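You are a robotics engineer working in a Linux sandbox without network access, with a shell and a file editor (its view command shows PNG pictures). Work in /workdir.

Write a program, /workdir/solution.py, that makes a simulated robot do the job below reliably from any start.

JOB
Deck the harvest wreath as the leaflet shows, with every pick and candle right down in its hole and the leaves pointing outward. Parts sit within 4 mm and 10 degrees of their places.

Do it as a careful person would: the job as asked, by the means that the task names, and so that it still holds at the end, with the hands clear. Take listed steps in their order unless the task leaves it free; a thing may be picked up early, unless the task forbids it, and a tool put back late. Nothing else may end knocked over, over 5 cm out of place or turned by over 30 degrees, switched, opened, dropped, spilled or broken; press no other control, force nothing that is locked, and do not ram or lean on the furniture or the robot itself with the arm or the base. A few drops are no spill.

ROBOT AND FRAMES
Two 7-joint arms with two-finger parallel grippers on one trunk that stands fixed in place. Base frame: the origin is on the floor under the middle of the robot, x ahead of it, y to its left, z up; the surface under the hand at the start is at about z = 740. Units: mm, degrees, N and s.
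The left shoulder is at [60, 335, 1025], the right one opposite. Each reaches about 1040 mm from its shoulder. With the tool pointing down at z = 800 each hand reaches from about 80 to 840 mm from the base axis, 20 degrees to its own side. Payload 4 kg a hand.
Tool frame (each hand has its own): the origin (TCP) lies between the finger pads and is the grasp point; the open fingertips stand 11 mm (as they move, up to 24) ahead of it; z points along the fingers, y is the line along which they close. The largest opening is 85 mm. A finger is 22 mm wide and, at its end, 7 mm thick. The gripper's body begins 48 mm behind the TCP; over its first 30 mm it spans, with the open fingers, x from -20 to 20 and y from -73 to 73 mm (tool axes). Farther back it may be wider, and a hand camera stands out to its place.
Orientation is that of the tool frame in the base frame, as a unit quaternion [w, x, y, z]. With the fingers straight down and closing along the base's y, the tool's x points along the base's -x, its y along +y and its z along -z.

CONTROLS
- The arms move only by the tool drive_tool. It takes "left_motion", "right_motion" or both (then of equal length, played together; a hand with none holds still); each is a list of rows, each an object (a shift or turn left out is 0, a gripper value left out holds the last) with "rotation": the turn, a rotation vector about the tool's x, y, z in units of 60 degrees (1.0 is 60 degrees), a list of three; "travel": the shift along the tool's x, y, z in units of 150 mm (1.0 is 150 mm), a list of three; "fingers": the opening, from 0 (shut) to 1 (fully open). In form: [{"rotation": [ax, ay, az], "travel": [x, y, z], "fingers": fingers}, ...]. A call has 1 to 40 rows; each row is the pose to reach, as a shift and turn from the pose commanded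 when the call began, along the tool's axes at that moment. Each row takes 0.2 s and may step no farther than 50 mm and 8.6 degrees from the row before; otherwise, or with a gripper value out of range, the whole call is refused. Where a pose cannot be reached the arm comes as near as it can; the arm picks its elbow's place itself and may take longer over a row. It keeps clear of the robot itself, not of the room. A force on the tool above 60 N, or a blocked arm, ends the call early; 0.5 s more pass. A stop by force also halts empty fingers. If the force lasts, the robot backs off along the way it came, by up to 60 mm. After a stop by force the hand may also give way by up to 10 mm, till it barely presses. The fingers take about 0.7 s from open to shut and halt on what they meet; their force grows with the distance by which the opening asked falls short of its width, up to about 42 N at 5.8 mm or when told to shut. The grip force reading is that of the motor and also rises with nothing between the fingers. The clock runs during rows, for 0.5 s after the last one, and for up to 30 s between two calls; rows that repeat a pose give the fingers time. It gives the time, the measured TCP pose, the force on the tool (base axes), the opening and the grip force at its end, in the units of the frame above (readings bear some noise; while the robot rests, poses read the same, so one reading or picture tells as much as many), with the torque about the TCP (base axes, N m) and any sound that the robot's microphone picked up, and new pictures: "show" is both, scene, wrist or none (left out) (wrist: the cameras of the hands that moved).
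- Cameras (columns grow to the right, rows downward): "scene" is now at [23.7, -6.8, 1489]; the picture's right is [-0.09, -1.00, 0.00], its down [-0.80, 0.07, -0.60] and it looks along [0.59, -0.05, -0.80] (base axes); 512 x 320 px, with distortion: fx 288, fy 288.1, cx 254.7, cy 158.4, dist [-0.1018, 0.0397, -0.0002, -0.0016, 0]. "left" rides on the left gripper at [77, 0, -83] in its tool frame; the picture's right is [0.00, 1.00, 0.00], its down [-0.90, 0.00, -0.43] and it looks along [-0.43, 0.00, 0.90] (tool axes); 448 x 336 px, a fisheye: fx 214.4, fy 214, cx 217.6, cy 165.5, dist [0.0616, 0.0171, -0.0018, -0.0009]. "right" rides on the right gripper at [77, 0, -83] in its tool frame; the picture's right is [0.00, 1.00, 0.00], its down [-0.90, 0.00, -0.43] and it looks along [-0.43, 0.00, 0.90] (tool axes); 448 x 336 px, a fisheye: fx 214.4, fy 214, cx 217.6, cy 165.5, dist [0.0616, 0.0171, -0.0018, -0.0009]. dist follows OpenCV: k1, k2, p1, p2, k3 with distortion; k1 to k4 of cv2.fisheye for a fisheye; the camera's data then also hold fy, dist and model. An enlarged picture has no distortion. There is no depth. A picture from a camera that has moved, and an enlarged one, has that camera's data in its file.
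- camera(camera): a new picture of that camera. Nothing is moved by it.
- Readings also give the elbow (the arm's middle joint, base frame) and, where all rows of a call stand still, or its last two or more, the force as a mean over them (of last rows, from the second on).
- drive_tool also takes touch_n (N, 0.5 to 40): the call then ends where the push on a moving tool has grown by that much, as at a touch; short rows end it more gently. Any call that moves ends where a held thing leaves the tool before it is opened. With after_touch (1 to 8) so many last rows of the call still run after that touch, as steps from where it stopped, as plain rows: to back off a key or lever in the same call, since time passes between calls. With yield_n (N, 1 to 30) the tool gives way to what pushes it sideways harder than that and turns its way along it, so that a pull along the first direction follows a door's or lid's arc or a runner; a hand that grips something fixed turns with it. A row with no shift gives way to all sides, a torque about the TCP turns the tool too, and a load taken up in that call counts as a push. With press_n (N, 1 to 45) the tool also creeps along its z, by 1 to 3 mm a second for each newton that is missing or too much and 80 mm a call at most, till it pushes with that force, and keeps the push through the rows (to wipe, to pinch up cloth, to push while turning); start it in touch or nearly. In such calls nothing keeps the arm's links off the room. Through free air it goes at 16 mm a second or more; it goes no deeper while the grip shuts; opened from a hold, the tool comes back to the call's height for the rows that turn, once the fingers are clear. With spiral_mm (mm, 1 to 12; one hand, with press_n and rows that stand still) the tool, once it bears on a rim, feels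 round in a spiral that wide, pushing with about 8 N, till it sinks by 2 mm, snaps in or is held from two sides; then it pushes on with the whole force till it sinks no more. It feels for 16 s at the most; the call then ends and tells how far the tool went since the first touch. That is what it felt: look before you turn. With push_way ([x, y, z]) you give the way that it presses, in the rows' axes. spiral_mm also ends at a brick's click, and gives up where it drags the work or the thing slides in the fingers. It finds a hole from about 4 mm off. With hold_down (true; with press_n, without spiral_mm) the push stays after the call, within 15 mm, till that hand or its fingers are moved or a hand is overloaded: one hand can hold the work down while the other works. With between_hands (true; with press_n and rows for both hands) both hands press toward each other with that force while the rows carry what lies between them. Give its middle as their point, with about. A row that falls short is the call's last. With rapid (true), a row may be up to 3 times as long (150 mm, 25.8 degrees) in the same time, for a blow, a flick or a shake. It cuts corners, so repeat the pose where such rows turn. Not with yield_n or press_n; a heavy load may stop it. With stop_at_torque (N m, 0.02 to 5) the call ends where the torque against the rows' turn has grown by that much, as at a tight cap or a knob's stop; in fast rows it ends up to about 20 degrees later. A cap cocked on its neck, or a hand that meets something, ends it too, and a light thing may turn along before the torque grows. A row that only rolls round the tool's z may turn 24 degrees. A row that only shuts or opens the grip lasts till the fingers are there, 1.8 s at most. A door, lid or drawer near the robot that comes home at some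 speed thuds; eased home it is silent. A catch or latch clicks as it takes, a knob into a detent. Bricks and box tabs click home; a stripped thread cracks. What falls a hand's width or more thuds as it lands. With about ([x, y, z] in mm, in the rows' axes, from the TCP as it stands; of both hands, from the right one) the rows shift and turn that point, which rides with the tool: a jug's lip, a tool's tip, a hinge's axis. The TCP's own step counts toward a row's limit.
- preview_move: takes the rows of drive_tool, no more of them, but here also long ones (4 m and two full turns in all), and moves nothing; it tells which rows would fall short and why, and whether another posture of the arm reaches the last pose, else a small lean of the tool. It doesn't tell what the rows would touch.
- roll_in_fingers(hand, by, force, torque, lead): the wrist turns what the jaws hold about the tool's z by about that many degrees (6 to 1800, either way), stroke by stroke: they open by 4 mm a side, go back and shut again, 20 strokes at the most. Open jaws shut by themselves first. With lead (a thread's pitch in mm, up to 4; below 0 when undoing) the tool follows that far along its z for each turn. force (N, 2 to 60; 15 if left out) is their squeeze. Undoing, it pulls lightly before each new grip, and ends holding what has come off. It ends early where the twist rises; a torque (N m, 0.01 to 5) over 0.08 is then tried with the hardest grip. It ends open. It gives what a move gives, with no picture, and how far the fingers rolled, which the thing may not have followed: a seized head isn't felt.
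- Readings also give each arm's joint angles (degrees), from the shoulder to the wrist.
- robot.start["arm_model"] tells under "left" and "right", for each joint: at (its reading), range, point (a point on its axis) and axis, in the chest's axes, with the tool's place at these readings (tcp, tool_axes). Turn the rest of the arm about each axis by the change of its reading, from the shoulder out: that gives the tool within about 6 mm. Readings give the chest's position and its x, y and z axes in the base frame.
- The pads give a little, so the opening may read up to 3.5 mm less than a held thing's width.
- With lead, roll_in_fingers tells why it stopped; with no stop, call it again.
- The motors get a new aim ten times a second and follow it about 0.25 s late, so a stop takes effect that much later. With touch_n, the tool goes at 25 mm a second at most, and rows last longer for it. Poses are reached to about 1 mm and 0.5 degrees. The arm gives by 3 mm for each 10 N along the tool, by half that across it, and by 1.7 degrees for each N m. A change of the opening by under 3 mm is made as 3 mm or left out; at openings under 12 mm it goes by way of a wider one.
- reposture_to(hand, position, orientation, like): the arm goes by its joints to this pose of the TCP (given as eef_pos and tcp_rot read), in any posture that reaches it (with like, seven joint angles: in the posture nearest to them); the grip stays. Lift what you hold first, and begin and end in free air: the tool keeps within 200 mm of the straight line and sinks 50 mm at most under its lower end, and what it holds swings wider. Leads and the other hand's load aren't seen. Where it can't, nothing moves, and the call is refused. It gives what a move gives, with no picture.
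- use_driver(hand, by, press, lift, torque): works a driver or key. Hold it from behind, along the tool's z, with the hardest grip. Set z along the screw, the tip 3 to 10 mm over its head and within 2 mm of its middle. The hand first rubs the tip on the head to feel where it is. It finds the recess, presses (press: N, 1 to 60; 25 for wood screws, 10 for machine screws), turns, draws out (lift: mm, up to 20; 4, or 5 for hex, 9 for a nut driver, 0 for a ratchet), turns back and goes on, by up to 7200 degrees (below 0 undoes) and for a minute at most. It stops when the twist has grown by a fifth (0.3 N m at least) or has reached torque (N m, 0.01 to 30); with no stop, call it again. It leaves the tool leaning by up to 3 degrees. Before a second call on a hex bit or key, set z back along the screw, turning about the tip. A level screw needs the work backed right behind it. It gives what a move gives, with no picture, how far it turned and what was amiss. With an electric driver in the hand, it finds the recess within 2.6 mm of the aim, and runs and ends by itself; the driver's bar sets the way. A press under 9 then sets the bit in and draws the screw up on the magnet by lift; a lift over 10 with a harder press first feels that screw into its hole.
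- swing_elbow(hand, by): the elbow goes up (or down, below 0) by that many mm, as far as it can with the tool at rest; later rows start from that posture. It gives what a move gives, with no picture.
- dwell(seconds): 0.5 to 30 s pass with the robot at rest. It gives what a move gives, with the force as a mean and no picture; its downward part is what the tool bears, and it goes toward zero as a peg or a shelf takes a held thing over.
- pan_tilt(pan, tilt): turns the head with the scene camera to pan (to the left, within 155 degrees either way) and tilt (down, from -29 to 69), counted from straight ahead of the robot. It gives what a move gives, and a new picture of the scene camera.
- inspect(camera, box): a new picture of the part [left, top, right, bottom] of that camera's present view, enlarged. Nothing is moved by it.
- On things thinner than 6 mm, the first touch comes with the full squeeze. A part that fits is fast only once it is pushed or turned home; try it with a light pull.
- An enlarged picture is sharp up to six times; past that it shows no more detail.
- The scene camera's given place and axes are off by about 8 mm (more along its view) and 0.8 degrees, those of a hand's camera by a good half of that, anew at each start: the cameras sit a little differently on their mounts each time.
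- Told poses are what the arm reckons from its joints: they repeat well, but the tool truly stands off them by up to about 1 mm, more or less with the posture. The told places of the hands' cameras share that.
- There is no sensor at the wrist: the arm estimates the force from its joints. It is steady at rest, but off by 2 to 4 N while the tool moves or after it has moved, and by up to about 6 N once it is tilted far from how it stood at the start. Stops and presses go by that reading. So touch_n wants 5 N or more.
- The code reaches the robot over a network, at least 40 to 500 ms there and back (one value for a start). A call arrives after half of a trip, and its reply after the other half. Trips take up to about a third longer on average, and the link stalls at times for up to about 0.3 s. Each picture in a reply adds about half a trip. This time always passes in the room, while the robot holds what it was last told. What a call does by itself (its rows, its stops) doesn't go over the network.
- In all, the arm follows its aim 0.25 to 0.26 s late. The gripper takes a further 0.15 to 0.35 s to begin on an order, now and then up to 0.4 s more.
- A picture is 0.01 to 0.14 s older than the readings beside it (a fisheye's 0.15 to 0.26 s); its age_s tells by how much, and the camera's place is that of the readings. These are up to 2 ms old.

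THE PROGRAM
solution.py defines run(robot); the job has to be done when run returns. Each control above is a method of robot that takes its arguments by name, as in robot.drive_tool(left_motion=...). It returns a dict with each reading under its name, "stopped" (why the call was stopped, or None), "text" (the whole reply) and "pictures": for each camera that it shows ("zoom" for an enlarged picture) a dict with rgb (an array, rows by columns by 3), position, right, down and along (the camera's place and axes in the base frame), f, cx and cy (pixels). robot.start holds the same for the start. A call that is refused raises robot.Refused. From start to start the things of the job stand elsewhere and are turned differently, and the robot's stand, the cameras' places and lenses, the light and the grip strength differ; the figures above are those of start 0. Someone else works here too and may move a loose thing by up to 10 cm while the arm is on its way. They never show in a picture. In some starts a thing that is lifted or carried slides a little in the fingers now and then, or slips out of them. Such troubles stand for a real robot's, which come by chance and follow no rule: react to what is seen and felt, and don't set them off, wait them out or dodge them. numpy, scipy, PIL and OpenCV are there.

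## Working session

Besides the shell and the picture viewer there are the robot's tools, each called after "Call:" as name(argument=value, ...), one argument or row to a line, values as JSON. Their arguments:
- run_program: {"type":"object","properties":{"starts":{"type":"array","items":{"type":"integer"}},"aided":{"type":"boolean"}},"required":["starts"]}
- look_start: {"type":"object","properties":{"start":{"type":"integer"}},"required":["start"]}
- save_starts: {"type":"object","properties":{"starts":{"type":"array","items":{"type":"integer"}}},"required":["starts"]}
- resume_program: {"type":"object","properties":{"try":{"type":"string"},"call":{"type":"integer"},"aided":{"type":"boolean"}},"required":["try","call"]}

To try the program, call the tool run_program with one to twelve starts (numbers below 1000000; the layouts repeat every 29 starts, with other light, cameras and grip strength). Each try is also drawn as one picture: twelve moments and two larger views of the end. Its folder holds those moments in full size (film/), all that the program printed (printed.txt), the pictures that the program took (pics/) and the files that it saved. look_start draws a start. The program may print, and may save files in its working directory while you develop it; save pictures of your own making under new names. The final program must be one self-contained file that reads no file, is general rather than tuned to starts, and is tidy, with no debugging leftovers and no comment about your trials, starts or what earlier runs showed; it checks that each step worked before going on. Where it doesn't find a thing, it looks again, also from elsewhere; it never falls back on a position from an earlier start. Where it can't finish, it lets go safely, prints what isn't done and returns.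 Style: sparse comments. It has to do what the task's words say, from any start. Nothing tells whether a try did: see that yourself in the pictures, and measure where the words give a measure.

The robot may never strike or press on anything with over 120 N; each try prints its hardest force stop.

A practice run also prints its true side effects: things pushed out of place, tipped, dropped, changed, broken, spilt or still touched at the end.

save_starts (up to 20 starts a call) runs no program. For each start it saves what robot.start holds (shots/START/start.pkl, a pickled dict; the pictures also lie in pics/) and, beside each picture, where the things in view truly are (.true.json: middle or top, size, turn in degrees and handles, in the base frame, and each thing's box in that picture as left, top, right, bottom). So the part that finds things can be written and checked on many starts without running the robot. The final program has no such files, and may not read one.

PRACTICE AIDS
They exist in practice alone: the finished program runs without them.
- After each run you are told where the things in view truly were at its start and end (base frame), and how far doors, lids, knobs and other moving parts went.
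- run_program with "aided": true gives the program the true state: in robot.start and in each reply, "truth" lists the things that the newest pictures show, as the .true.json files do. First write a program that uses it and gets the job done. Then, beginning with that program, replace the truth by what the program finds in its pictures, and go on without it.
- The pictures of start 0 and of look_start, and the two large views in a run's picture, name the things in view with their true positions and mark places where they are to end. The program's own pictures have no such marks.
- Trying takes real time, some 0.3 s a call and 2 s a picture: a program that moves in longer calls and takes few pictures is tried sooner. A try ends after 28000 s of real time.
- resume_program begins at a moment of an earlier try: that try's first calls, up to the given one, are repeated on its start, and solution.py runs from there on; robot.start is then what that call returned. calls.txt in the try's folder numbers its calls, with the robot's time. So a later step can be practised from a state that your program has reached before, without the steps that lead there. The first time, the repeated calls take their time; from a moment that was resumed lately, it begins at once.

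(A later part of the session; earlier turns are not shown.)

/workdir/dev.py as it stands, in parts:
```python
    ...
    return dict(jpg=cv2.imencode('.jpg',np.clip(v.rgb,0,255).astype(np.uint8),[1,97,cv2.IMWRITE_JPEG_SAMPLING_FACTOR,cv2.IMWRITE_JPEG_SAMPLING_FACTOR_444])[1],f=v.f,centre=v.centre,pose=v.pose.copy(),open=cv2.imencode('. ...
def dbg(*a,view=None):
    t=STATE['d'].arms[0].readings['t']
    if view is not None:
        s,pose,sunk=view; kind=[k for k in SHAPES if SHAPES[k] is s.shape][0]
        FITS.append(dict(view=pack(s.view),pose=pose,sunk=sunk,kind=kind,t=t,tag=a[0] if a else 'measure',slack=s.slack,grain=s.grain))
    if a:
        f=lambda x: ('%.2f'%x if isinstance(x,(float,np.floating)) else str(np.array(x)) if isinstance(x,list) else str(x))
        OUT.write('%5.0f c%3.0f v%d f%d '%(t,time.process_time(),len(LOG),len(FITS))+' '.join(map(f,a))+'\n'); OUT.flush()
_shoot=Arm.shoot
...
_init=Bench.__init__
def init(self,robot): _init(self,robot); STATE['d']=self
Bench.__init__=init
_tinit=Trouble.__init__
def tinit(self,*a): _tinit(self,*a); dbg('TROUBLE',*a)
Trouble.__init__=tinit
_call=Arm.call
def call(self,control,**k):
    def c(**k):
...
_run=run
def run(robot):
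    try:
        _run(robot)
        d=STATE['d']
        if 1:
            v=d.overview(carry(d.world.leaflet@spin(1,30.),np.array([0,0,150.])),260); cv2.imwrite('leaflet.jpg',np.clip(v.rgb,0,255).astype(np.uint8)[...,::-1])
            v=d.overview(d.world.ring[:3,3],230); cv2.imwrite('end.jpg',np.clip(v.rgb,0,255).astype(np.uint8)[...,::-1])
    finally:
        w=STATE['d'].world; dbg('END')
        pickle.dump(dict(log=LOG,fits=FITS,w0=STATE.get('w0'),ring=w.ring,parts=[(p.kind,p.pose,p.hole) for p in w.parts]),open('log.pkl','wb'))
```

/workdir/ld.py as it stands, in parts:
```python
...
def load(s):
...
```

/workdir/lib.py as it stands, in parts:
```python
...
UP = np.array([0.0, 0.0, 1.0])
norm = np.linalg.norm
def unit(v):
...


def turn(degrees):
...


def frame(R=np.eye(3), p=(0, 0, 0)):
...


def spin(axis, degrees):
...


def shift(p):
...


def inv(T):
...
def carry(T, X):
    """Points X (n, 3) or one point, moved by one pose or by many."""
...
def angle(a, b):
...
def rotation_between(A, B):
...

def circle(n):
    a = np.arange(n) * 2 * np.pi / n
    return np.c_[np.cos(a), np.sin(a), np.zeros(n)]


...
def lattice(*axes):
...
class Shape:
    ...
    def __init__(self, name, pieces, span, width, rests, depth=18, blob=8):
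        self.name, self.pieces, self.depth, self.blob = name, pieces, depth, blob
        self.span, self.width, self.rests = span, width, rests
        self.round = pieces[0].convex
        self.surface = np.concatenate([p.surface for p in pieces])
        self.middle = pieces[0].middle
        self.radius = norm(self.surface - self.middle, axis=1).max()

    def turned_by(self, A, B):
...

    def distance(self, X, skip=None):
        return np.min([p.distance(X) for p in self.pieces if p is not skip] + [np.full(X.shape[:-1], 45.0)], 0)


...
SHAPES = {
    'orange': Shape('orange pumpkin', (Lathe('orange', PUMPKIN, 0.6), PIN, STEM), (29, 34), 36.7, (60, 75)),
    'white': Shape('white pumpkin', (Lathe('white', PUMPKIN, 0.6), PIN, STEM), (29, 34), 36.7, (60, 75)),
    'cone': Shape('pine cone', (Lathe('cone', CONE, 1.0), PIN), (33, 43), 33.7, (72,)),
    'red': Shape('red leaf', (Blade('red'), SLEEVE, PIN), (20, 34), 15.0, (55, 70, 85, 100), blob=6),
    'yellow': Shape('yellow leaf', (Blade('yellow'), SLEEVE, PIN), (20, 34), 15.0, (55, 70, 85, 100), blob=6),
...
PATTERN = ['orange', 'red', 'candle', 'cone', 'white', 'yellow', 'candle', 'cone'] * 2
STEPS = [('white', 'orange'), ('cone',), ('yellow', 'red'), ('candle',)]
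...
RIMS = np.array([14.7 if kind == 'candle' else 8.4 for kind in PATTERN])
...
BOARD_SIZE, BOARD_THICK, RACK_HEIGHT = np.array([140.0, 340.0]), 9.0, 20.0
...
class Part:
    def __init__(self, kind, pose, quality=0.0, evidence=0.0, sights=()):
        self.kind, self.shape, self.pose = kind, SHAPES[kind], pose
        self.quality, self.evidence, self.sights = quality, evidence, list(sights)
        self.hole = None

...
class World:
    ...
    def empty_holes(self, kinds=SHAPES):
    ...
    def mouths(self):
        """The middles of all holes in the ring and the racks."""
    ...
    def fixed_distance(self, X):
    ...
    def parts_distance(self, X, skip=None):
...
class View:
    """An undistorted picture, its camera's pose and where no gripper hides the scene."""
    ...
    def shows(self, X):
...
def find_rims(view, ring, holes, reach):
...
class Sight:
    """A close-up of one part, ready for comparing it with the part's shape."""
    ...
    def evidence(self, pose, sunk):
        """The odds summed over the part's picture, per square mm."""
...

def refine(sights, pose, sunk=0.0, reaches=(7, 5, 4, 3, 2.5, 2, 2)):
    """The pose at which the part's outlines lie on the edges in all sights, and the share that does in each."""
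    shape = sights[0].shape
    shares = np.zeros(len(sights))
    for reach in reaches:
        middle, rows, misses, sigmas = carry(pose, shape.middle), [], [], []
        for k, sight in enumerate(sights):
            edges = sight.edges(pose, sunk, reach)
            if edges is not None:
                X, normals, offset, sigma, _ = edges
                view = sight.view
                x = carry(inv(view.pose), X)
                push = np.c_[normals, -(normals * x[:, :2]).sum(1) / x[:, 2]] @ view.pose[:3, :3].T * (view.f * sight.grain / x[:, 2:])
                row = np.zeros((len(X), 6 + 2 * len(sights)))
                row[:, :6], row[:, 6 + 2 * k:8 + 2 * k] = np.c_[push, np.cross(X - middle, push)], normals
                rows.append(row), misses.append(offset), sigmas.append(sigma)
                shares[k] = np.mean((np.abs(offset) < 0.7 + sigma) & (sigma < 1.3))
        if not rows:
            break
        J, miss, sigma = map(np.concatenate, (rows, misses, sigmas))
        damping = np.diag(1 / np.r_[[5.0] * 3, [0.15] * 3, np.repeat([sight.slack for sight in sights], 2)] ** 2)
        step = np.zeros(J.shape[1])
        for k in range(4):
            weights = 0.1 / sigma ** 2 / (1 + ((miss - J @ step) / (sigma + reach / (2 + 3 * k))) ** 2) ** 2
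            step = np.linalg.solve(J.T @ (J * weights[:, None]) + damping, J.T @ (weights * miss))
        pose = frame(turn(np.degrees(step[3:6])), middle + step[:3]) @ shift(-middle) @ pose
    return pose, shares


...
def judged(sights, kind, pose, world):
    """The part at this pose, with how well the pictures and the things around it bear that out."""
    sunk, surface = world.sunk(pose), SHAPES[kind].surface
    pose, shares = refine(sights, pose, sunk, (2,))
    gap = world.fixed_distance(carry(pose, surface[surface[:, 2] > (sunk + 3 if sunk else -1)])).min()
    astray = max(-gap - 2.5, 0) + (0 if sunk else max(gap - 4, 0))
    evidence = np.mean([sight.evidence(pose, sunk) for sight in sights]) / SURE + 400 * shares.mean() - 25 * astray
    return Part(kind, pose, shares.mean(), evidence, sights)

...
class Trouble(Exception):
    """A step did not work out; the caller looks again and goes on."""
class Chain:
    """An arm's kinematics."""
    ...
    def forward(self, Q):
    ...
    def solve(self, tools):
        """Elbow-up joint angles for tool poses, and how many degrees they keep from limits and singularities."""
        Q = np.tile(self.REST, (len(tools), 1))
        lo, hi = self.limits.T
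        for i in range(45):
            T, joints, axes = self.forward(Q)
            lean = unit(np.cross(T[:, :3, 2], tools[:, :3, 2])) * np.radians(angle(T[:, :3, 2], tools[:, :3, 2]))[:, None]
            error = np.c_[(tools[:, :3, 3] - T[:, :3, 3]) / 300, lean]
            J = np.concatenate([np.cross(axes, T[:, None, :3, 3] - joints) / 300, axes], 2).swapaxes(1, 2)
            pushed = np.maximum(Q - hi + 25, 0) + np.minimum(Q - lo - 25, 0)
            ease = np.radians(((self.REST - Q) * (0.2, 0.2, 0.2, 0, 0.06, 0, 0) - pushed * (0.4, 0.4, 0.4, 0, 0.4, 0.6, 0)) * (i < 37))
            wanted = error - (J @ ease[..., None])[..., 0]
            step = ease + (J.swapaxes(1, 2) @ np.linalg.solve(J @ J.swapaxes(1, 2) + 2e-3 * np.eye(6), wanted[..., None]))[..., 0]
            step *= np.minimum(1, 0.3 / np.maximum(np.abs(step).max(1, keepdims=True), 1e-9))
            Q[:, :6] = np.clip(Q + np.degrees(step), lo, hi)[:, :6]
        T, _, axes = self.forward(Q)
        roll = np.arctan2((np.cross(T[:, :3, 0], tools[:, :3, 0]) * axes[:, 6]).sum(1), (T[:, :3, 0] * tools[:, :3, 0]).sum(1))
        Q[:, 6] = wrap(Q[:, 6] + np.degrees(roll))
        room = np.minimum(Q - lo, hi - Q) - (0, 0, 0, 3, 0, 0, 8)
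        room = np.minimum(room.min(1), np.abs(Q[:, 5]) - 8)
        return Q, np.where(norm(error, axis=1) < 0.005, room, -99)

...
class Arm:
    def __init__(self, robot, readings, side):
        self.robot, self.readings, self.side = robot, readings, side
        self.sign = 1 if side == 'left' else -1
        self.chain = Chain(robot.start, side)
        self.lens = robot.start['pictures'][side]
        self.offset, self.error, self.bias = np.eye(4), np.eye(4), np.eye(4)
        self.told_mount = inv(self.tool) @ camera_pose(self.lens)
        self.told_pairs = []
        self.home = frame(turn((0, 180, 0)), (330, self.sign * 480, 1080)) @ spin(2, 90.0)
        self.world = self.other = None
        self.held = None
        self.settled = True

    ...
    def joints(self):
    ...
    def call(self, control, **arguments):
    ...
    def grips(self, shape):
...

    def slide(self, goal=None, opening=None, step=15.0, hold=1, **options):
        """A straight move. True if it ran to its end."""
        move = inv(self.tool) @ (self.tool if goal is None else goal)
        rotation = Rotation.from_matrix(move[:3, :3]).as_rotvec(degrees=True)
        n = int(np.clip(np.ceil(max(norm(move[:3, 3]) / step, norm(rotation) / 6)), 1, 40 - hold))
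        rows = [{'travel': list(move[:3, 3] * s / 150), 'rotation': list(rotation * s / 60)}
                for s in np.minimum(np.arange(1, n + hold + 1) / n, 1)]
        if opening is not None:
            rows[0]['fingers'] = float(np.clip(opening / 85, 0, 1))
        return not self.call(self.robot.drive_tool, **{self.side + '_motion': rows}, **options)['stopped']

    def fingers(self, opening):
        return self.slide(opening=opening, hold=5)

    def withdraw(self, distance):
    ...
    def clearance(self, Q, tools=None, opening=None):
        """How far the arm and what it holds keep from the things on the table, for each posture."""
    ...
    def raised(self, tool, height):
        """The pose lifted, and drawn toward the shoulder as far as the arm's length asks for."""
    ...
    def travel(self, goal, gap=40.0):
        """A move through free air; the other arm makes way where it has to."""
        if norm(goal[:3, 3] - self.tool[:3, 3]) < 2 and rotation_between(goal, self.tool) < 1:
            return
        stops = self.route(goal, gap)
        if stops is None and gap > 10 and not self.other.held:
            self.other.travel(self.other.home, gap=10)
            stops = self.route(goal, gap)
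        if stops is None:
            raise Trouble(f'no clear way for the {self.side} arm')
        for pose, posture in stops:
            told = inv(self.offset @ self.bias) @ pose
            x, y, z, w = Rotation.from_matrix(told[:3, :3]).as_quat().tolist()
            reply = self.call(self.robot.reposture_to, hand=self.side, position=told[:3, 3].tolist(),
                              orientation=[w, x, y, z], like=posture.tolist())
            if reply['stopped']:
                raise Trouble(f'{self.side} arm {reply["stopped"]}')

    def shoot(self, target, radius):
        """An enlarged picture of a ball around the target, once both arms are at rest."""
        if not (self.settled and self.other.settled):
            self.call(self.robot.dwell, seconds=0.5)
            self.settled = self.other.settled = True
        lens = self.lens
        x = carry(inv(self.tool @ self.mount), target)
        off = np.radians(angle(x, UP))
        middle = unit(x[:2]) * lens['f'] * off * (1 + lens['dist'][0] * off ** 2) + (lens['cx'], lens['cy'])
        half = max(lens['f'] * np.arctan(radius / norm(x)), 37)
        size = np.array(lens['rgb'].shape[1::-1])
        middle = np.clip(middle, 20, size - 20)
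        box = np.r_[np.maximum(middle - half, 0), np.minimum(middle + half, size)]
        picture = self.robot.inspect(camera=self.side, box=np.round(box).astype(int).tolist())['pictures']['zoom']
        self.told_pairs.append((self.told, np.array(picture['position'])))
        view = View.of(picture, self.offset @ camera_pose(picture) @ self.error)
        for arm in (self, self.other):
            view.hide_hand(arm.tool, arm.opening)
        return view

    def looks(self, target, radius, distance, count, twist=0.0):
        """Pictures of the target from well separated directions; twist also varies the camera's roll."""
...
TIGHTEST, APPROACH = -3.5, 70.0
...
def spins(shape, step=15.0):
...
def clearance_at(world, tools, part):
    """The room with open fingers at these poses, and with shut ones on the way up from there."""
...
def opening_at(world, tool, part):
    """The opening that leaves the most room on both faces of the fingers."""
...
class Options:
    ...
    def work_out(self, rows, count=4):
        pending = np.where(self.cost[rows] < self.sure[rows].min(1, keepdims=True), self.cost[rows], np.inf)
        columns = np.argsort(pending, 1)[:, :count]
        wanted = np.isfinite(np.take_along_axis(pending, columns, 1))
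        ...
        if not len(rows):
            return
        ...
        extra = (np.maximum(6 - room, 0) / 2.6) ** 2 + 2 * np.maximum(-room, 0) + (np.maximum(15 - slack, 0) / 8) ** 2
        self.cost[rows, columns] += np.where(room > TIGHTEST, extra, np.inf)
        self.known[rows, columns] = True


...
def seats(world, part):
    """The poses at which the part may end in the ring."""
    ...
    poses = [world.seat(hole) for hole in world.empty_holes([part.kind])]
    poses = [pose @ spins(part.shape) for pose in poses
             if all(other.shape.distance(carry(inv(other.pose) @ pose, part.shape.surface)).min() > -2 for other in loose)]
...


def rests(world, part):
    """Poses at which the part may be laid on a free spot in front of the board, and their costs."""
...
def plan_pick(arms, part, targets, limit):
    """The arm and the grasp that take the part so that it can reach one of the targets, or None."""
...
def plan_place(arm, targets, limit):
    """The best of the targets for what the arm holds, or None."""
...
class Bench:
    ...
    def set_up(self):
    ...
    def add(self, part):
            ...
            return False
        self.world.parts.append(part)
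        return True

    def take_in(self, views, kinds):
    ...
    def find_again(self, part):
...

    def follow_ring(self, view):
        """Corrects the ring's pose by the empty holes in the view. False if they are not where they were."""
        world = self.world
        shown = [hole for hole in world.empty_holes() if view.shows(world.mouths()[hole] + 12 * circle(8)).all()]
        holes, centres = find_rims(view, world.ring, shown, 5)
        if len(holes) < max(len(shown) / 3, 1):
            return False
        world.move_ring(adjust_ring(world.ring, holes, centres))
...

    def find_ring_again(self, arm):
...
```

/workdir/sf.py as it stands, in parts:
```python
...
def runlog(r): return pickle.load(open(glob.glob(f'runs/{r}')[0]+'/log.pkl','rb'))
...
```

View /workdir/v/a.png

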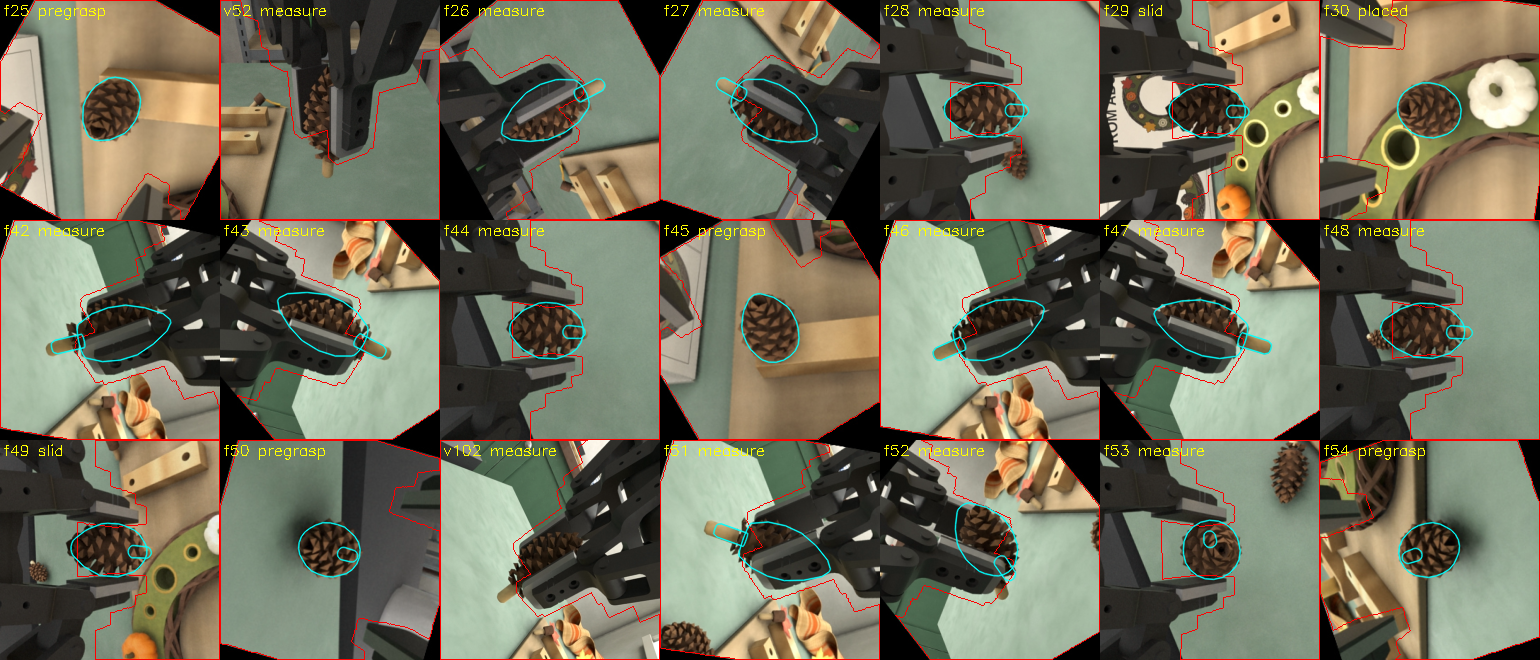

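```bash
cd /workdir
grep -v " seat " runs/011_start29/dbg.txt | tail -42 | cut -c1-130 | awk '{k=$5$6$7$8; if(k!=p)print; p=k}'; grep -v " seat " runs/011_start38/dbg.txt | cut -c1-130 | awk '{k=$5$6$7$8; if(k!=p)print; p=k}' | tail -9; python - <<'EOF'
from sf import *
np.set_printoptions(precision=1,suppress=True,linewidth=200)
for r,s,idx in (('011_start29',0,[-1,219,279]),('011_start38',9,[61,-1])):
    L=runlog(r); st=pickle.load(open(f'shots/{s}/start.pkl','rb'))
    for i in idx:
        e=L['log'][i]; o='left' if e['side']=='right' else 'right'
        for side,T in ((e['side'],e['tool']),(o,e['other'])):
            c=Chain(st,side); Q,room=c.solve(T[None]); print(r,i,e['tag'],side,T[:3,3],T[:3,2]*10,Q[0],room,'elbow',c.forward(Q)[1][0,3],'wrist',c.forward(Q)[1][0,5])
EOF
```

```text
 3842 c132 v384 f218 PICK candle [ 712.51 -279.57  789.45] 0.95 right 0.95 [14.96]
 3859 c133 v385 f219 pregrasp candle [0.94 0.91 0.96 1.  ] [-0.11 -0.23  0.26] 0.18
 3866 c133 v385 f219 grip 20.70 [ 1.5 -0.3  1.2] [-0.12  0.44 -0.37]
 3894 c133 v388 f219 measure 0 [1. 1. 1.] [ 1.05  0.18 -2.92] 0.80
 3899 c133 v389 f222 ring [-0.09  0.37  0.  ]
 3899 c133 v390 f223 slid 0.34
 3904 c133 v390 f223 insert 6 True [0.35 0.09 1.31] [ 2.5 -0.3  3.4]
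 3906 c133 v390 f223 released 34.30 [1.1 0.3 1.4]
 3910 c133 v391 f224 placed [0.94] 0.93
 3910 c134 v391 f224 PICK candle [ 647.78 -279.78  789.36] 1.06 right 18.94 [39.]
 3922 c134 v392 f225 pregrasp candle [0.9  0.94 0.91 0.65 0.99] [0.48 0.1  0.55] 0.25
 3929 c134 v392 f225 grip 20.70 [1.2 1.6 3.9] [-0.02 -0.14  0.36]
 3955 c134 v395 f225 measure 0 [0.95 0.97 1.  ] [-3.09 -0.4  -1.18] 1.88
 3961 c135 v396 f228 ring [0.33 0.14 0.  ]
 3961 c135 v397 f229 slid 5.29
 3988 c135 v400 f229 measure 0 [0.98 0.88 1.  ] [ 0.05  0.01 -0.19] 0.16
 3995 c135 v401 f232 ring [0.03 0.07 0.  ]
 3995 c135 v402 f233 slid 2.98
 4022 c136 v405 f233 measure 0 [0.94 0.97 1.  ] [-0.56  0.35 -0.44] 0.12
 4042 c136 v406 f236 ring [-0.19  0.03  0.  ]
 4042 c136 v407 f237 slid 3.00
 4075 c137 v410 f237 measure 0 [1.   0.89 1.  ] [-0.2   0.37  1.79] 0.92
 4081 c137 v411 f240 ring [ 0.12 -0.21  0.  ]
 4081 c137 v412 f241 slid 5.12
 4081 c137 v412 f241 lay down
 4081 c137 v412 f241 TROUBLE right arm refused: it found no way there; nothing moved
 4092 c139 v412 f241 END
 1440 c 40 v215 f138 lay down
 1451 c 41 v215 f138 released 39.80 [-1.2 -0.4 -0.3]
 1473 c 41 v218 f138 add False cone [507.25  -0.9  773.7 ] 15.20 0.27 -156.02
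 1508 c 42 v224 f138 add True cone [522.9    4.5  755.62] 91.75 0.75 843.07
 1508 c 43 v224 f138 PICK cone [865.18 127.85 763.09] 75.31 left 34.76 [4.35]
 1515 c 43 v225 f139 pregrasp cone [0.74 0.66 0.71 0.69] [-0.1   0.3   0.14] 0.21
 1522 c 43 v225 f139 grip 32.00 [-1.8  0.  -0.2] [-0.3  -1.01 -0.88]
 1524 c 43 v225 f139 TROUBLE left arm refused: it found no way there; nothing moved
 1527 c 49 v225 f139 END
011_start29 -1 own_sight right [673.9  35.  912.2] [ 0.4  3.1 -9.5] [  12.1   61.   -40.6   42.9   21.8   71.6 -131.1] [35.9] elbow [ 419.4 -260.  1232.8] wrist [ 661.   -60.5 1206.3]
011_start29 -1 own_sight left [464.7 122.7 853. ] [-0.2 -9.6 -3. ] [ -36.3   65.4  -35.8  109.9  -53.1   48.7 -146.8] [20.2] elbow [ 362.8  561.1 1203.6] wrist [469.3 418.4 944.4]
011_start29 219 pick left [375.7  64.  812.5] [ 1.1 -8.3 -5.5] [-35.   68.7 -53.2 136.3  34.2 -14.7  73.4] [5.7] elbow [ 374.8  560.4 1182.7] wrist [340.3 319.5 983.6]
011_start29 219 pick right [ 381.6 -112.3  888.8] [ 3.   1.5 -9.4] [ -0.2  19.7 -45.2 128.8  48.2  24.9 130.5] [13.2] elbow [ 197.5 -337.8 1422.7] wrist [ 289.8 -159.8 1180.5]
011_start29 279 examine left [279.4  72.7 876. ] [-2.6 -2.6 -9.3] [ -5.   31.4 -49.  119.3   2.8  41.2 -47.1] [22.7] elbow [ 273.7  356.3 1386.5] wrist [ 360.7  151.9 1163.9]
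011_start29 279 examine right [533.8  29.1 874.5] [-1.5  0.3 -9.9] [ 17.8  58.1 -41.6  56.4  27.1  80.3 116.8] [36.7] elbow [ 400.2 -227.7 1250.9] wrist [ 582.    18.9 1180. ]
011_start38 61 own_sight right [489.4  -0.  879.2] [  0.   0. -10.] [ 14.6  47.5 -43.4  79.4  33.6  66.1 -97.1] [50.9] elbow [ 359.4 -259.2 1312. ] wrist [ 489.3   -0.8 1188.7]
011_start38 61 own_sight left [488.4 138.6 840.4] [ 0.1 -9.1 -4.1] [-37.2  63.6 -38.3 107.4 -46.6  43.5 144.3] [22.7] elbow [ 354.6  562.  1215.4] wrist [485.1 421.4 966.3]
011_start38 -1 pick left [818.  114.  830.9] [ 5.4  1.6 -8.2] [ 12.7  64.4 -29.9  55.7  66.1  51.4 108.3] [43.4] elbow [ 429.9  252.9 1209.6] wrist [ 649.8   65.1 1086.1]
011_start38 -1 pick right [ 329.9 -480.  1080.1] [ -0.  -0. -10.] [-42.6   0.3 -13.4 100.    0.2  79.8 119.1] [37.2] elbow [  56.9 -334.7 1445.5] wrist [ 330.2 -479.6 1389.6]
```

```bash
cd /workdir && python - <<'EOF'
s=open('src/s4_arm.py').read()
s=s.replace("np.abs(Q[:, 5]) - 8)","Q[:, 5] - 8)")
a=s.index("    def slide(self"); b=s.index("    def fingers(self")
s=s[:a]+'''    def drive(self, tools, opening=None, **options):
        """Drives through these poses, a row each. True if it ran to its end."""
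        moves = inv(self.tool) @ tools
        turns = Rotation.from_matrix(moves[:, :3, :3]).as_rotvec(degrees=True)
        rows = [{'travel': (p / 150).tolist(), 'rotation': (r / 60).tolist()} for p, r in zip(moves[:, :3, 3], turns)]
        if opening is not None:
            rows[0]['fingers'] = float(np.clip(opening / 85, 0, 1))
        return not self.call(self.robot.drive_tool, **{self.side + '_motion': rows}, **options)['stopped']

    def slide(self, goal, step=15.0, hold=1, **options):
        move = inv(self.tool) @ goal
        rotation = Rotation.from_matrix(move[:3, :3]).as_rotvec(degrees=True)
        n = int(np.clip(np.ceil(max(norm(move[:3, 3]) / step, norm(rotation) / 6)), 1, 40 - hold))
        s = np.minimum(np.arange(1, n + hold + 1) / n, 1)[:, None]
        return self.drive(self.tool @ frame(turn(rotation * s), move[:3, 3] * s), **options)

    def sweep(self, goal, posture):
        """Drives along the straight joint move to a posture, easing in and out."""
        path = np.linspace(self.joints, posture, 150)
        tools = self.chain.forward(path)[0]
        tools[:, :3, 3] += np.linspace(self.tool[:3, 3] - tools[0, :3, 3], goal[:3, 3] - tools[-1, :3, 3], 150)
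        steps = np.maximum(norm(np.diff(tools[:, :3, 3], axis=0), axis=1) / 36, rotation_between(tools[1:], tools[:-1]) / 6.5)
        rows = np.r_[0, np.cumsum(np.maximum(steps, np.abs(path[1] - path[0]).max() / 8))]
        cuts = np.linspace(0, rows[-1], int(rows[-1] / 24) + 2)
        for a, b in zip(cuts, cuts[1:]):
            n = int(b - a) + 3
            speeds = np.minimum(np.minimum(np.arange(1, n + 1), np.arange(n, 0, -1)), 3)
            at = np.searchsorted(rows, a + (b - a) * np.cumsum(speeds) / speeds.sum() - 1e-6)
            if not self.drive(tools[np.minimum(at, 149)]):
                raise Trouble(f'the {self.side} arm was stopped on its way')

'''+s[b:]
s=s.replace("        return self.slide(opening=opening, hold=5)","        self.drive(np.array([self.tool] * 5), opening)")
a=s.index("        if stops is None:\n            raise Trouble(f'no clear way"); b=s.index("    def shoot(self")
s=s[:a]+'''        self.dead_ends.append(goal)
        if stops is None:
            raise Trouble(f'no clear way for the {self.side} arm')
        for pose, posture in stops:
            self.sweep(pose, posture)
            elbows = self.chain.forward(np.array([self.joints, posture]))[1][:, 3]
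            dbg('  leg', self.side, norm(self.tool[:3, 3] - pose[:3, 3]), rotation_between(self.tool, pose), norm(elbows[0] - elbows[1]), (self.joints - posture).round(), quiet=True)
            if norm(self.tool[:3, 3] - pose[:3, 3]) > 8 or rotation_between(self.tool, pose) > 4 or norm(elbows[0] - elbows[1]) > 130:
                dbg('  reposture', self.side, self.joints.round(), posture.round())
                told = inv(self.offset @ self.bias) @ pose
                x, y, z, w = Rotation.from_matrix(told[:3, :3]).as_quat().tolist()
                reply = self.call(self.robot.reposture_to, hand=self.side, position=told[:3, 3].tolist(),
                                  orientation=[w, x, y, z], like=posture.tolist())
                if reply['stopped']:
                    raise Trouble(f'the {self.side} arm was stopped on its way')
        self.dead_ends.pop()

'''+s[b:]
s=s.replace("        self.told_pairs = []\n","        self.told_pairs, self.dead_ends = [], []\n")
open('src/s4_arm.py','w').write(s)

s=open('src/s5_plan.py').read()
s=s.replace('''        self.cost[rows, columns] += np.where(''','''        extra += 0.3 * (Q[:len(tools), 6] / 120) ** 2
        for pose in self.arm.dead_ends:
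            extra += 6 * ((norm(tools[:, :3, 3] - pose[:3, 3], axis=1) < 120) & (rotation_between(tools, pose) < 35))
        self.cost[rows, columns] += np.where(''')
s=s.replace("poses = [pose @ spins(part.shape) for pose in poses","poses = [shift(UP) @ pose @ spins(part.shape) for pose in poses")
open('src/s5_plan.py','w').write(s)

s=open('src/s3_parts.py').read()
s=s.replace('''def refine(sights, pose, sunk=0.0, reaches=(7, 5, 4, 3, 2.5, 2, 2)):
    """The pose at which the part's outlines lie on the edges in all sights, and the share that does in each."""
    shape = sights[0].shape
    shares = np.zeros(len(sights))
    for reach in reaches:
        middle, rows, misses, sigmas = carry(pose, shape.middle), [], [], []
''','''def refine(sights, pose, sunk=0.0, reaches=(7, 5, 4, 3, 2.5, 2, 2), trust=None):
    """The pose at which the part's outlines lie on the edges in all sights, and the share that does in each.

    With trust (three mm, three degrees) the first pose counts as a measurement that is so good.
    """
    shape = sights[0].shape
    shares, drift = np.zeros(len(sights)), np.zeros(6 + 2 * len(sights))
    spread = np.r_[(5, 5, 5, 8.6, 8.6, 8.6) if trust is None else trust] * np.repeat((1, np.pi / 180), 3)
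    prior = np.diag(1 / np.r_[spread, np.repeat([sight.slack for sight in sights], 2)] ** 2)
    for reach in reaches:
        middle, rows, misses, sigmas = carry(pose, shape.middle if trust is None else shape.anchor), [], [], []
''')
s=s.replace('''        damping = np.diag(1 / np.r_[[5.0] * 3, [0.15] * 3, np.repeat([sight.slack for sight in sights], 2)] ** 2)
''','')
s=s.replace('''+ damping, J.T @ (weights * miss))
''','''+ prior, J.T @ (weights * miss) - prior @ drift)
        if trust is not None:
            drift[:6] += step[:6]
''')
s=s.replace("return Part(kind, pose, shares.mean(), evidence, sights)","return Part(kind, pose, shares.mean(), evidence)")
open('src/s3_parts.py','w').write(s)

s=open('src/s1_geom.py').read()
s=s.replace("        self.middle = pieces[0].middle\n","        self.middle, self.anchor = pieces[0].middle, np.mean(span) * UP\n")
s=s.replace("evidence=0.0, sights=()):","evidence=0.0):").replace("self.quality, self.evidence, self.sights = quality, evidence, list(sights)","self.quality, self.evidence = quality, evidence")
s=s.replace('''    def distance(self, X, skip=None):
        return np.min([p.distance(X) for p in self.pieces if p is not skip] + [np.full(X.shape[:-1], 45.0)], 0)
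''','''    def moved_by(self, A, B):
        return norm(carry(A, self.anchor) - carry(B, self.anchor), axis=-1)

    def distance(self, X):
        return np.min([piece.distance(X) for piece in self.pieces], 0)
''')
s=s.replace('''def circle(n):''','''def swung(pose, pivot, direction):
    """The pose turned about a pivot, by the shortest way, till its z has that direction."""
    rotation = turn(unit(np.cross(pose[:3, 2], direction)) * angle(pose[:3, 2], direction))
    return frame(rotation, pivot) @ shift(-pivot) @ pose


def circle(n):''')
open('src/s1_geom.py','w').write(s)

s=open('src/s6_setup.py').read()
s=s.replace('''        self.world.parts.append(part)
        return True
''','''        upright = swung(part.pose, part.middle, UP)
        stands_free = self.world.fixed_distance(carry(upright, part.shape.pieces[0].surface)).min() > 2.5
        if part.tilt < 11 and (stands_free or self.world.sunk(upright)):
            part.pose = upright
        self.world.parts.append(part)
        return True
''')
s=s.replace('''    def follow_ring(self, view):
        """Corrects the ring's pose by the empty holes in the view. False if they are not where they were."""
        world = self.world
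        shown = [hole for hole in world.empty_holes() if view.shows(world.mouths()[hole] + 12 * circle(8)).all()]
        holes, centres = find_rims(view, world.ring, shown, 5)
        if len(holes) < max(len(shown) / 3, 1):
''','''    def in_plain_sight(self, view, points):
        rays = np.linspace(points + 2 * UP, view.eye, 60).reshape(-1, 3)
        held = [arm.held.shape.distance(carry(inv(arm.tool @ arm.held.pose), rays)).min() for arm in self.arms if arm.held]
        return view.shows(points).all() and min(held + [self.world.parts_distance(rays).min()]) > 0

    def follow_ring(self, view):
        """Corrects the ring's pose by the empty holes in the view. False if they are not where they were."""
        world = self.world
        shown = [hole for hole in world.empty_holes() if self.in_plain_sight(view, world.mouths()[hole] + RIMS[hole] * circle(8))]
        holes, centres = find_rims(view, world.ring, world.empty_holes(), 5)
        dbg('  rims', shown, holes, quiet=True)
        if len(holes) < max(len(shown) / 2, 1):
''')
open('src/s6_setup.py','w').write(s)
EOF
cat > src/s7_job.py <<'EOF'
# ---------------------------------------------------------------- the job

def in_tool_frame(view, tool):
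    return View(view.rgb, view.f, view.centre, inv(tool) @ view.pose, view.open)


class Decker(Bench):
    """Takes the parts one by one and sets them in."""

    def confirm(self, arm, part, trust):
        """The part's pose as one more picture corrects it, or None if it is not there."""
        shape, sunk = part.shape, self.world.sunk(part.pose)
        sight = Sight(arm.shoot(part.middle, shape.radius + 25), shape, part.middle, 0.5, slack=0.2)
        pose, (share,) = refine([sight], part.pose, sunk, (5, 4, 3, 2, 2), trust)
        dbg('confirm', part.kind, share, carry(pose, shape.anchor) - carry(part.pose, shape.anchor), shape.turned_by(pose, part.pose), view=(sight, pose, sunk))
        return pose if share > 0.5 and shape.moved_by(pose, part.pose) < 3.5 and shape.turned_by(pose, part.pose) < 7 else None

    def pick(self, arm, part, grasp):
        shape, world = part.shape, self.world
        arm.fingers(opening_at(world, part.pose @ grasp, part))
        arm.travel(part.pose @ grasp @ shift(-APPROACH * UP))
        lean = 0.2 if part.tilt < 0.1 else 1.5
        pose = self.confirm(arm, part, (1, 1, 0.7, lean, lean, 2))
        if pose is None:
            raise Trouble(f'the {shape.name} has moved')
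        part.pose, tool = pose, pose @ grasp
        arm.slide(tool @ shift(-35 * UP))
        if not arm.slide(tool, hold=2, touch_n=12) and norm(arm.tool[:3, 3] - tool[:3, 3]) > 3:
            raise Trouble(f'the fingers met something at the {shape.name}')
        arm.fingers(0)
        dbg('grip', arm.opening, arm.readings[arm.side + '_contact_force'], (inv(tool) @ arm.tool)[:3, 3])
        if not arm.grips(shape):
            raise Trouble(f'the fingers missed the {shape.name}')
        held = inv(arm.tool) @ pose
        anchor = carry(held, shape.anchor)
        arm.held = Part(part.kind, shift((0, -anchor[1], 0)) @ swung(held, anchor, held[:3, 2] * (1, 0, 1)))
        world.parts.remove(part)
        if not arm.slide(shift((world.sunk(pose) + 20) * UP) @ arm.tool, step=7.0):
            raise Trouble(f'the {shape.name} did not come free')

    def own_sight(self, arm):
        part = arm.held
        view = arm.shoot(carry(arm.tool, part.middle), part.shape.radius + 25)
        return Sight(in_tool_frame(view, arm.tool), part.shape, part.middle, 0.35, slack=0.3)

    def sits_as_taken(self, arm):
        """Checks the part in the fingers with the hand's own camera, and corrects its pose a little."""
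        part, sight = arm.held, self.own_sight(arm)
        pose, (share,) = refine([sight], part.pose, 0, (6, 4, 3, 2, 2), (0.7, 0.5, 0.7, 2, 1, 3))
        dbg('own', share, part.shape.moved_by(pose, part.pose), part.shape.turned_by(pose, part.pose), pose[:3, 3] - part.pose[:3, 3], view=(sight, pose, 0), held=(arm, part.pose, pose))
        if share < 0.6 or part.shape.moved_by(pose, part.pose) > 1.8 or part.shape.turned_by(pose, part.pose) > 6:
            return False
        part.pose = pose
        return True

    def station(self, arm):
        """Where the hand shows its part, and from where the other hand looks at it."""
        place, other = carry(self.world.board, (-BOARD_SIZE[0] - 75, 0, 130)) * (1, 0, 1), arm.other
        yaw, down, roll = lattice((90, 70, 50), (18, 26), (0, 30, -30, 60, -60)).reshape(-1, 3).T
        sights = shift(place - 25 * UP) @ spin(2, yaw * arm.sign) @ spin(1, 90 + down) @ spin(2, roll - 90)
        posts = sights @ shift(-205 * UP) @ spin(0, -24.0) @ inv(other.mount)
        Q, slack = other.chain.solve(posts)
        best = np.argmax(np.minimum(slack, 25) + 2 * np.minimum(other.clearance(Q), 25) - down / 2 - np.abs(roll) / 10 + yaw / 20)
        tools = shift(place) @ spin(2, yaw[best] * arm.sign + np.arange(0, 360, 90)) @ spin(1, 180.0)
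        Q, slack = arm.chain.solve(tools)
        order = np.argsort(np.abs(Q[:, 6] - arm.joints[6]) + 1000 * (slack < 5))
        return [tools[order[0]], next(tools[i] for i in order if (i - order[0]) % 2)], posts[best]

    def measure(self, arm):
        """Finds with both hands' cameras how the part lies in the fingers."""
        part, shape = arm.held, arm.held.shape
        tools, post = self.station(arm)
        views = []
        for tool in tools:
            arm.travel(tool)
            arm.other.travel(post, gap=8)
            views.append(in_tool_frame(arm.other.shoot(carry(arm.tool, part.middle), shape.radius + 35), arm.tool))
        own = self.own_sight(arm)
        sights = [Sight(view, shape, part.middle, 0.4, slack=0.7) for view in views] + [own]
        coarse = [Sight(view, shape, part.middle, 1.3) for view in views + [own.view]]
        pivot = shift(carry(part.pose, shape.anchor))
        x, z, lean = lattice(range(-9, 10, 3), range(-12, 16, 3), range(-90, 91, 10)).reshape(-1, 3).T
        poses = shift(np.c_[x, 0 * x, z]) @ pivot @ spin(1, lean) @ inv(pivot) @ part.pose
        scores = np.array([sum(sight.evidence(pose, 0) for sight in coarse) for pose in poses])
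        fits = [refine(sights, pose, 0, (5, 4, 3, 2, 2, 1.5)) for pose in [part.pose, *poses[np.argsort(-scores)[:3]]]]
        pose, shares = max(fits, key=lambda fit: sum(sight.evidence(fit[0], 0) for sight in sights) + 1500 * fit[1].mean())
        dbg('measure', shares, pose[:3, 3] - part.pose[:3, 3], shape.turned_by(pose, part.pose), held=(arm, part.pose, pose))
        for sight in sights: dbg(view=(sight, pose, 0))
        if shares.mean() < 0.45:
            raise Trouble(f'the {shape.name} was not made out in the fingers')
        part.pose = pose

    def let_go(self, arm):
        part = arm.held
        part.pose, arm.held = arm.tool @ part.pose, None
        self.world.parts.append(part)
        arm.fingers(opening_at(self.world, arm.tool, part))
        dbg('released', arm.opening, arm.readings[arm.side + '_contact_force'], quiet=True)
        arm.withdraw(APPROACH)
        return part

    def insert(self, arm, seat, measured):
        """Sets the held part in. False if it is still in the fingers."""
        world, part = self.world, arm.held
        hole = norm(world.mouths() - seat[:3, 3], axis=1).argmin()
        in_ring, tool = inv(world.ring) @ shift(-UP) @ seat, seat @ inv(part.pose)
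        arm.travel(arm.raised(tool @ shift(-90 * UP), 90 * (1 + tool[2, 2])))
        before = world.mouths()[hole]
        if not self.follow_ring(arm.shoot(world.mouths()[hole], 115)):
            dbg('ring lost')
            self.find_ring_again(arm)
        dbg('ring', world.mouths()[hole] - before, quiet=True)
        taken = part.pose
        if not self.sits_as_taken(arm) and not measured:
            return False
        if measured:
            part.pose = taken
        tool = world.ring @ in_ring @ inv(part.pose)
        above = shift((part.shape.depth + 14) * UP) @ tool
        arm.travel(above)
        arm.slide(shift((part.shape.depth + 5) * UP) @ tool, hold=2)
        ran = arm.slide(tool, touch_n=9)
        dbg('insert', hole, ran, arm.tool[:3, 3] - tool[:3, 3], arm.readings[arm.side + '_contact_force'])
        if arm.tool[2, 3] - tool[2, 3] > 2.5:
            ran = arm.drive(np.array([arm.tool] * 5), press_n=14, spiral_mm=4, push_way=(-arm.tool[2, :3]).tolist())
            dbg('SPIRAL', ran, arm.tool[:3, 3] - tool[:3, 3], arm.readings[arm.side + '_contact_force'], arm.readings['text'][:300])
            short = arm.tool[2, 3] - tool[2, 3]
            arm.slide(shift(4 * UP) @ arm.tool)
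            if short > 3:
                arm.slide(shift(UP * (above[2, 3] - arm.tool[2, 3] + 4)) @ arm.tool, step=6.0)
                return False
        self.let_go(arm)
        part.hole, part.pose = hole, world.seat(hole)
        if self.confirm(arm, part, (2, 2, 2, 2, 2, 8)) is None:
            self.review(part)
        return True

    def lay_down(self, arm):
        world, part = self.world, arm.held
        pose = plan_place(arm, rests(world, part), 40)
        if pose is None:
            tool = self.station(arm)[0][0]
            tool = shift(UP * (world.table + 3 - carry(tool, np.r_[carry(part.pose, part.shape.surface), [25 * UP]])[:, 2].min())) @ tool
        else:
            tool = pose @ inv(part.pose)
        arm.travel(shift(30 * UP) @ tool)
        arm.slide(tool, touch_n=7)
        self.find_again(self.let_go(arm))

    def note_seat(self, part):
        """Marks the part as done if it sits as it should in a hole of its kind."""
        part.hole = None
        for hole in self.world.empty_holes([part.kind]):
            seat = self.world.seat(hole)
            off = part.shape.moved_by(seat, part.pose)
            if off < 8: dbg('seat', part.kind, hole, off, part.shape.turned_by(seat, part.pose), part.quality, quiet=off < 1.5 and part.quality > 0.7)
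            if off < 3 and (part.shape.round or part.shape.turned_by(seat, part.pose) < 7):
                part.hole = hole
        return part.hole is not None

    def review(self, part):
        self.find_again(part)
        for other in self.world.parts:
            if other.hole is None:
                self.note_seat(other)

    def check(self):
        """Looks the wreath over. What does not sit right counts as loose again."""
        world = self.world
        arm = min(self.arms, key=lambda arm: norm(arm.tool[:3, 3] - world.ring[:3, 3]))
        views = list(arm.looks(world.ring[:3, 3] + 20 * UP, 165, 310, 3))
        if world.empty_holes() and not any(self.follow_ring(view) for view in views):
            self.find_ring_again(arm)
        for part in [part for part in world.parts if part.hole is not None]:
            seat = world.seat(part.hole)
            middle = carry(seat, part.shape.middle)
            sights = [Sight(view, part.shape, middle, 0.5, slack=0.5) for view in views]
            part.pose, shares = refine(sights, seat, part.shape.depth, trust=(3, 3, 3, 2, 2, 10))
            part.quality = shares.mean()
            if part.quality < 0.4 or not self.note_seat(part):
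                self.review(part)

    def fill(self, kinds):
        """Brings one loose part of these kinds into the ring, or at least into a better pose."""
        world = self.world
        loose = [part for part in world.parts if part.kind in kinds and part.hole is None]
        part = self.busy_with = min(loose, key=lambda part: (self.tries[part.kind], -np.sign(part.middle[1]) * self.last.sign, part.tilt))
        limit = (12 if part.shape.round else 24) + 3 * self.tries[part.kind]
        self.tries[part.kind] += 1
        direct = plan_pick(self.arms, part, seats(world, part), limit)
        plan = direct or plan_pick(self.arms, part, rests(world, part), 60)
        if plan is None:
            raise Trouble(f'no way to take the {part.shape.name}')
        arm = self.last = plan[0]
        dbg('PICK', part.kind, part.middle, part.tilt, arm.side, angle((part.pose @ plan[1])[:3, 2], -UP), clearance_at(world, (part.pose @ plan[1])[None], part), 'direct' if direct else 'REST')
        self.pick(arm, part, plan[1])
        for attempt in range(3 if direct else 0):
            if attempt:
                self.measure(arm)
            seat = plan_place(arm, seats(world, arm.held), limit + 4)
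            if seat is None:
                break
            if self.insert(arm, seat, attempt > 0):
                self.tries[part.kind] = 0
                return
        dbg('lay down')
        self.lay_down(arm)

    def make_safe(self):
        """Empties the hands and draws them back. Gives the parts whose place is in doubt."""
        doubtful = [self.busy_with] if self.busy_with in self.world.parts else []
        for arm in self.arms:
            if arm.held and not arm.grips(arm.held.shape):
                part, arm.held = arm.held, None
                part.pose = arm.tool @ part.pose
                part.pose[2, 3] += self.world.table + 20 - part.middle[2]
                doubtful.append(part)
            if arm.held:
                self.lay_down(arm)
            elif arm.clearance(arm.joints[None])[0] < 12:
                arm.fingers(arm.opening + 10)
                arm.withdraw(APPROACH)
        return doubtful

    def deck(self):
        self.tries, self.last, self.busy_with = dict.fromkeys(SHAPES, 0), self.arms[0], None
        self.set_up()
        kinds, troubled = [], False
        for step in STEPS:
            kinds += step
            for _ in range(16):
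                try:
                    if troubled:
                        troubled = False
                        for part in self.make_safe():
                            self.review(part)
                    if not any(part.kind in kinds and part.hole is None for part in self.world.parts):
                        self.check()
                    if not any(part.kind in kinds and part.hole is None for part in self.world.parts):
                        break
                    self.fill(kinds)
                except Trouble as trouble:
                    dbg(f'Looking again: {trouble}', quiet=True)
                    troubled = True


def run(robot):
    decker = Decker(robot)
    try:
        decker.deck()
        for arm in decker.arms:
            arm.travel(arm.home)
    except Trouble as trouble:
        print(f'Stopped: {trouble}')
    left = [SHAPES[PATTERN[hole]].name for hole in decker.world.empty_holes()]
    print('Not in place: ' + ', '.join(left) if left else 'The wreath is decked.')

EOF
python - <<'EOF'
s=open('/workdir/dev.py').read()
s=s.replace('''def dbg(*a,view=None):
    t=STATE['d'].arms[0].readings['t']
''','''HELD=[]
def dbg(*a,view=None,quiet=False,held=None):
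    t=STATE['d'].arms[0].readings['t']
    if t>STATE.get('tmax',2200): STATE['tmax']=1e9; raise SystemError('dev time limit')
    if held is not None: HELD.append(dict(tag=a[0],t=t,kind=held[0].held.kind,side=held[0].side,tool=held[0].tool,prior=held[1].copy(),pose=held[2].copy(),truth=STATE.get('truth'),f=len(FITS)))
''')
s=s.replace("OUT.write('%5.0f","OUT.write(('#' if quiet else '')+'%5.0f")
s=s.replace("fits=FITS,","fits=FITS,held=HELD,")
s=s.replace("def init(self,robot): _init(self,robot); STATE['d']=self","""def init(self,robot):
    STATE['d']=self; _init(self,robot)
    class R:
        def __getattr__(s,n): return getattr(robot,n)
        def inspect(s,**k):
            r=robot.inspect(**k); STATE['truth']=r.get('truth'); return r
    for a in self.arms: a.robot=R()""")
s=s.replace("""        _run(robot)
""","""        try: _run(robot)
        except SystemError as e: print(e); return
""")
open('/workdir/dev.py','w').write(s)
EOF
cat > nodbg.py <<'EOF'


def dbg(*a, **k):
    pass
EOF
cat > build.sh <<'EOF'
#!/bin/bash
cd /workdir; cat src/s*.py > /tmp/src.py; cat /tmp/src.py nodbg.py > lib.py; cat /tmp/src.py "$@" > solution.py
EOF
./build.sh dev.py; python -c "import ast;ast.parse(open('solution.py').read())"; python -m pyflakes solution.py 2>/dev/null | head
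```

```text
(no output)
```

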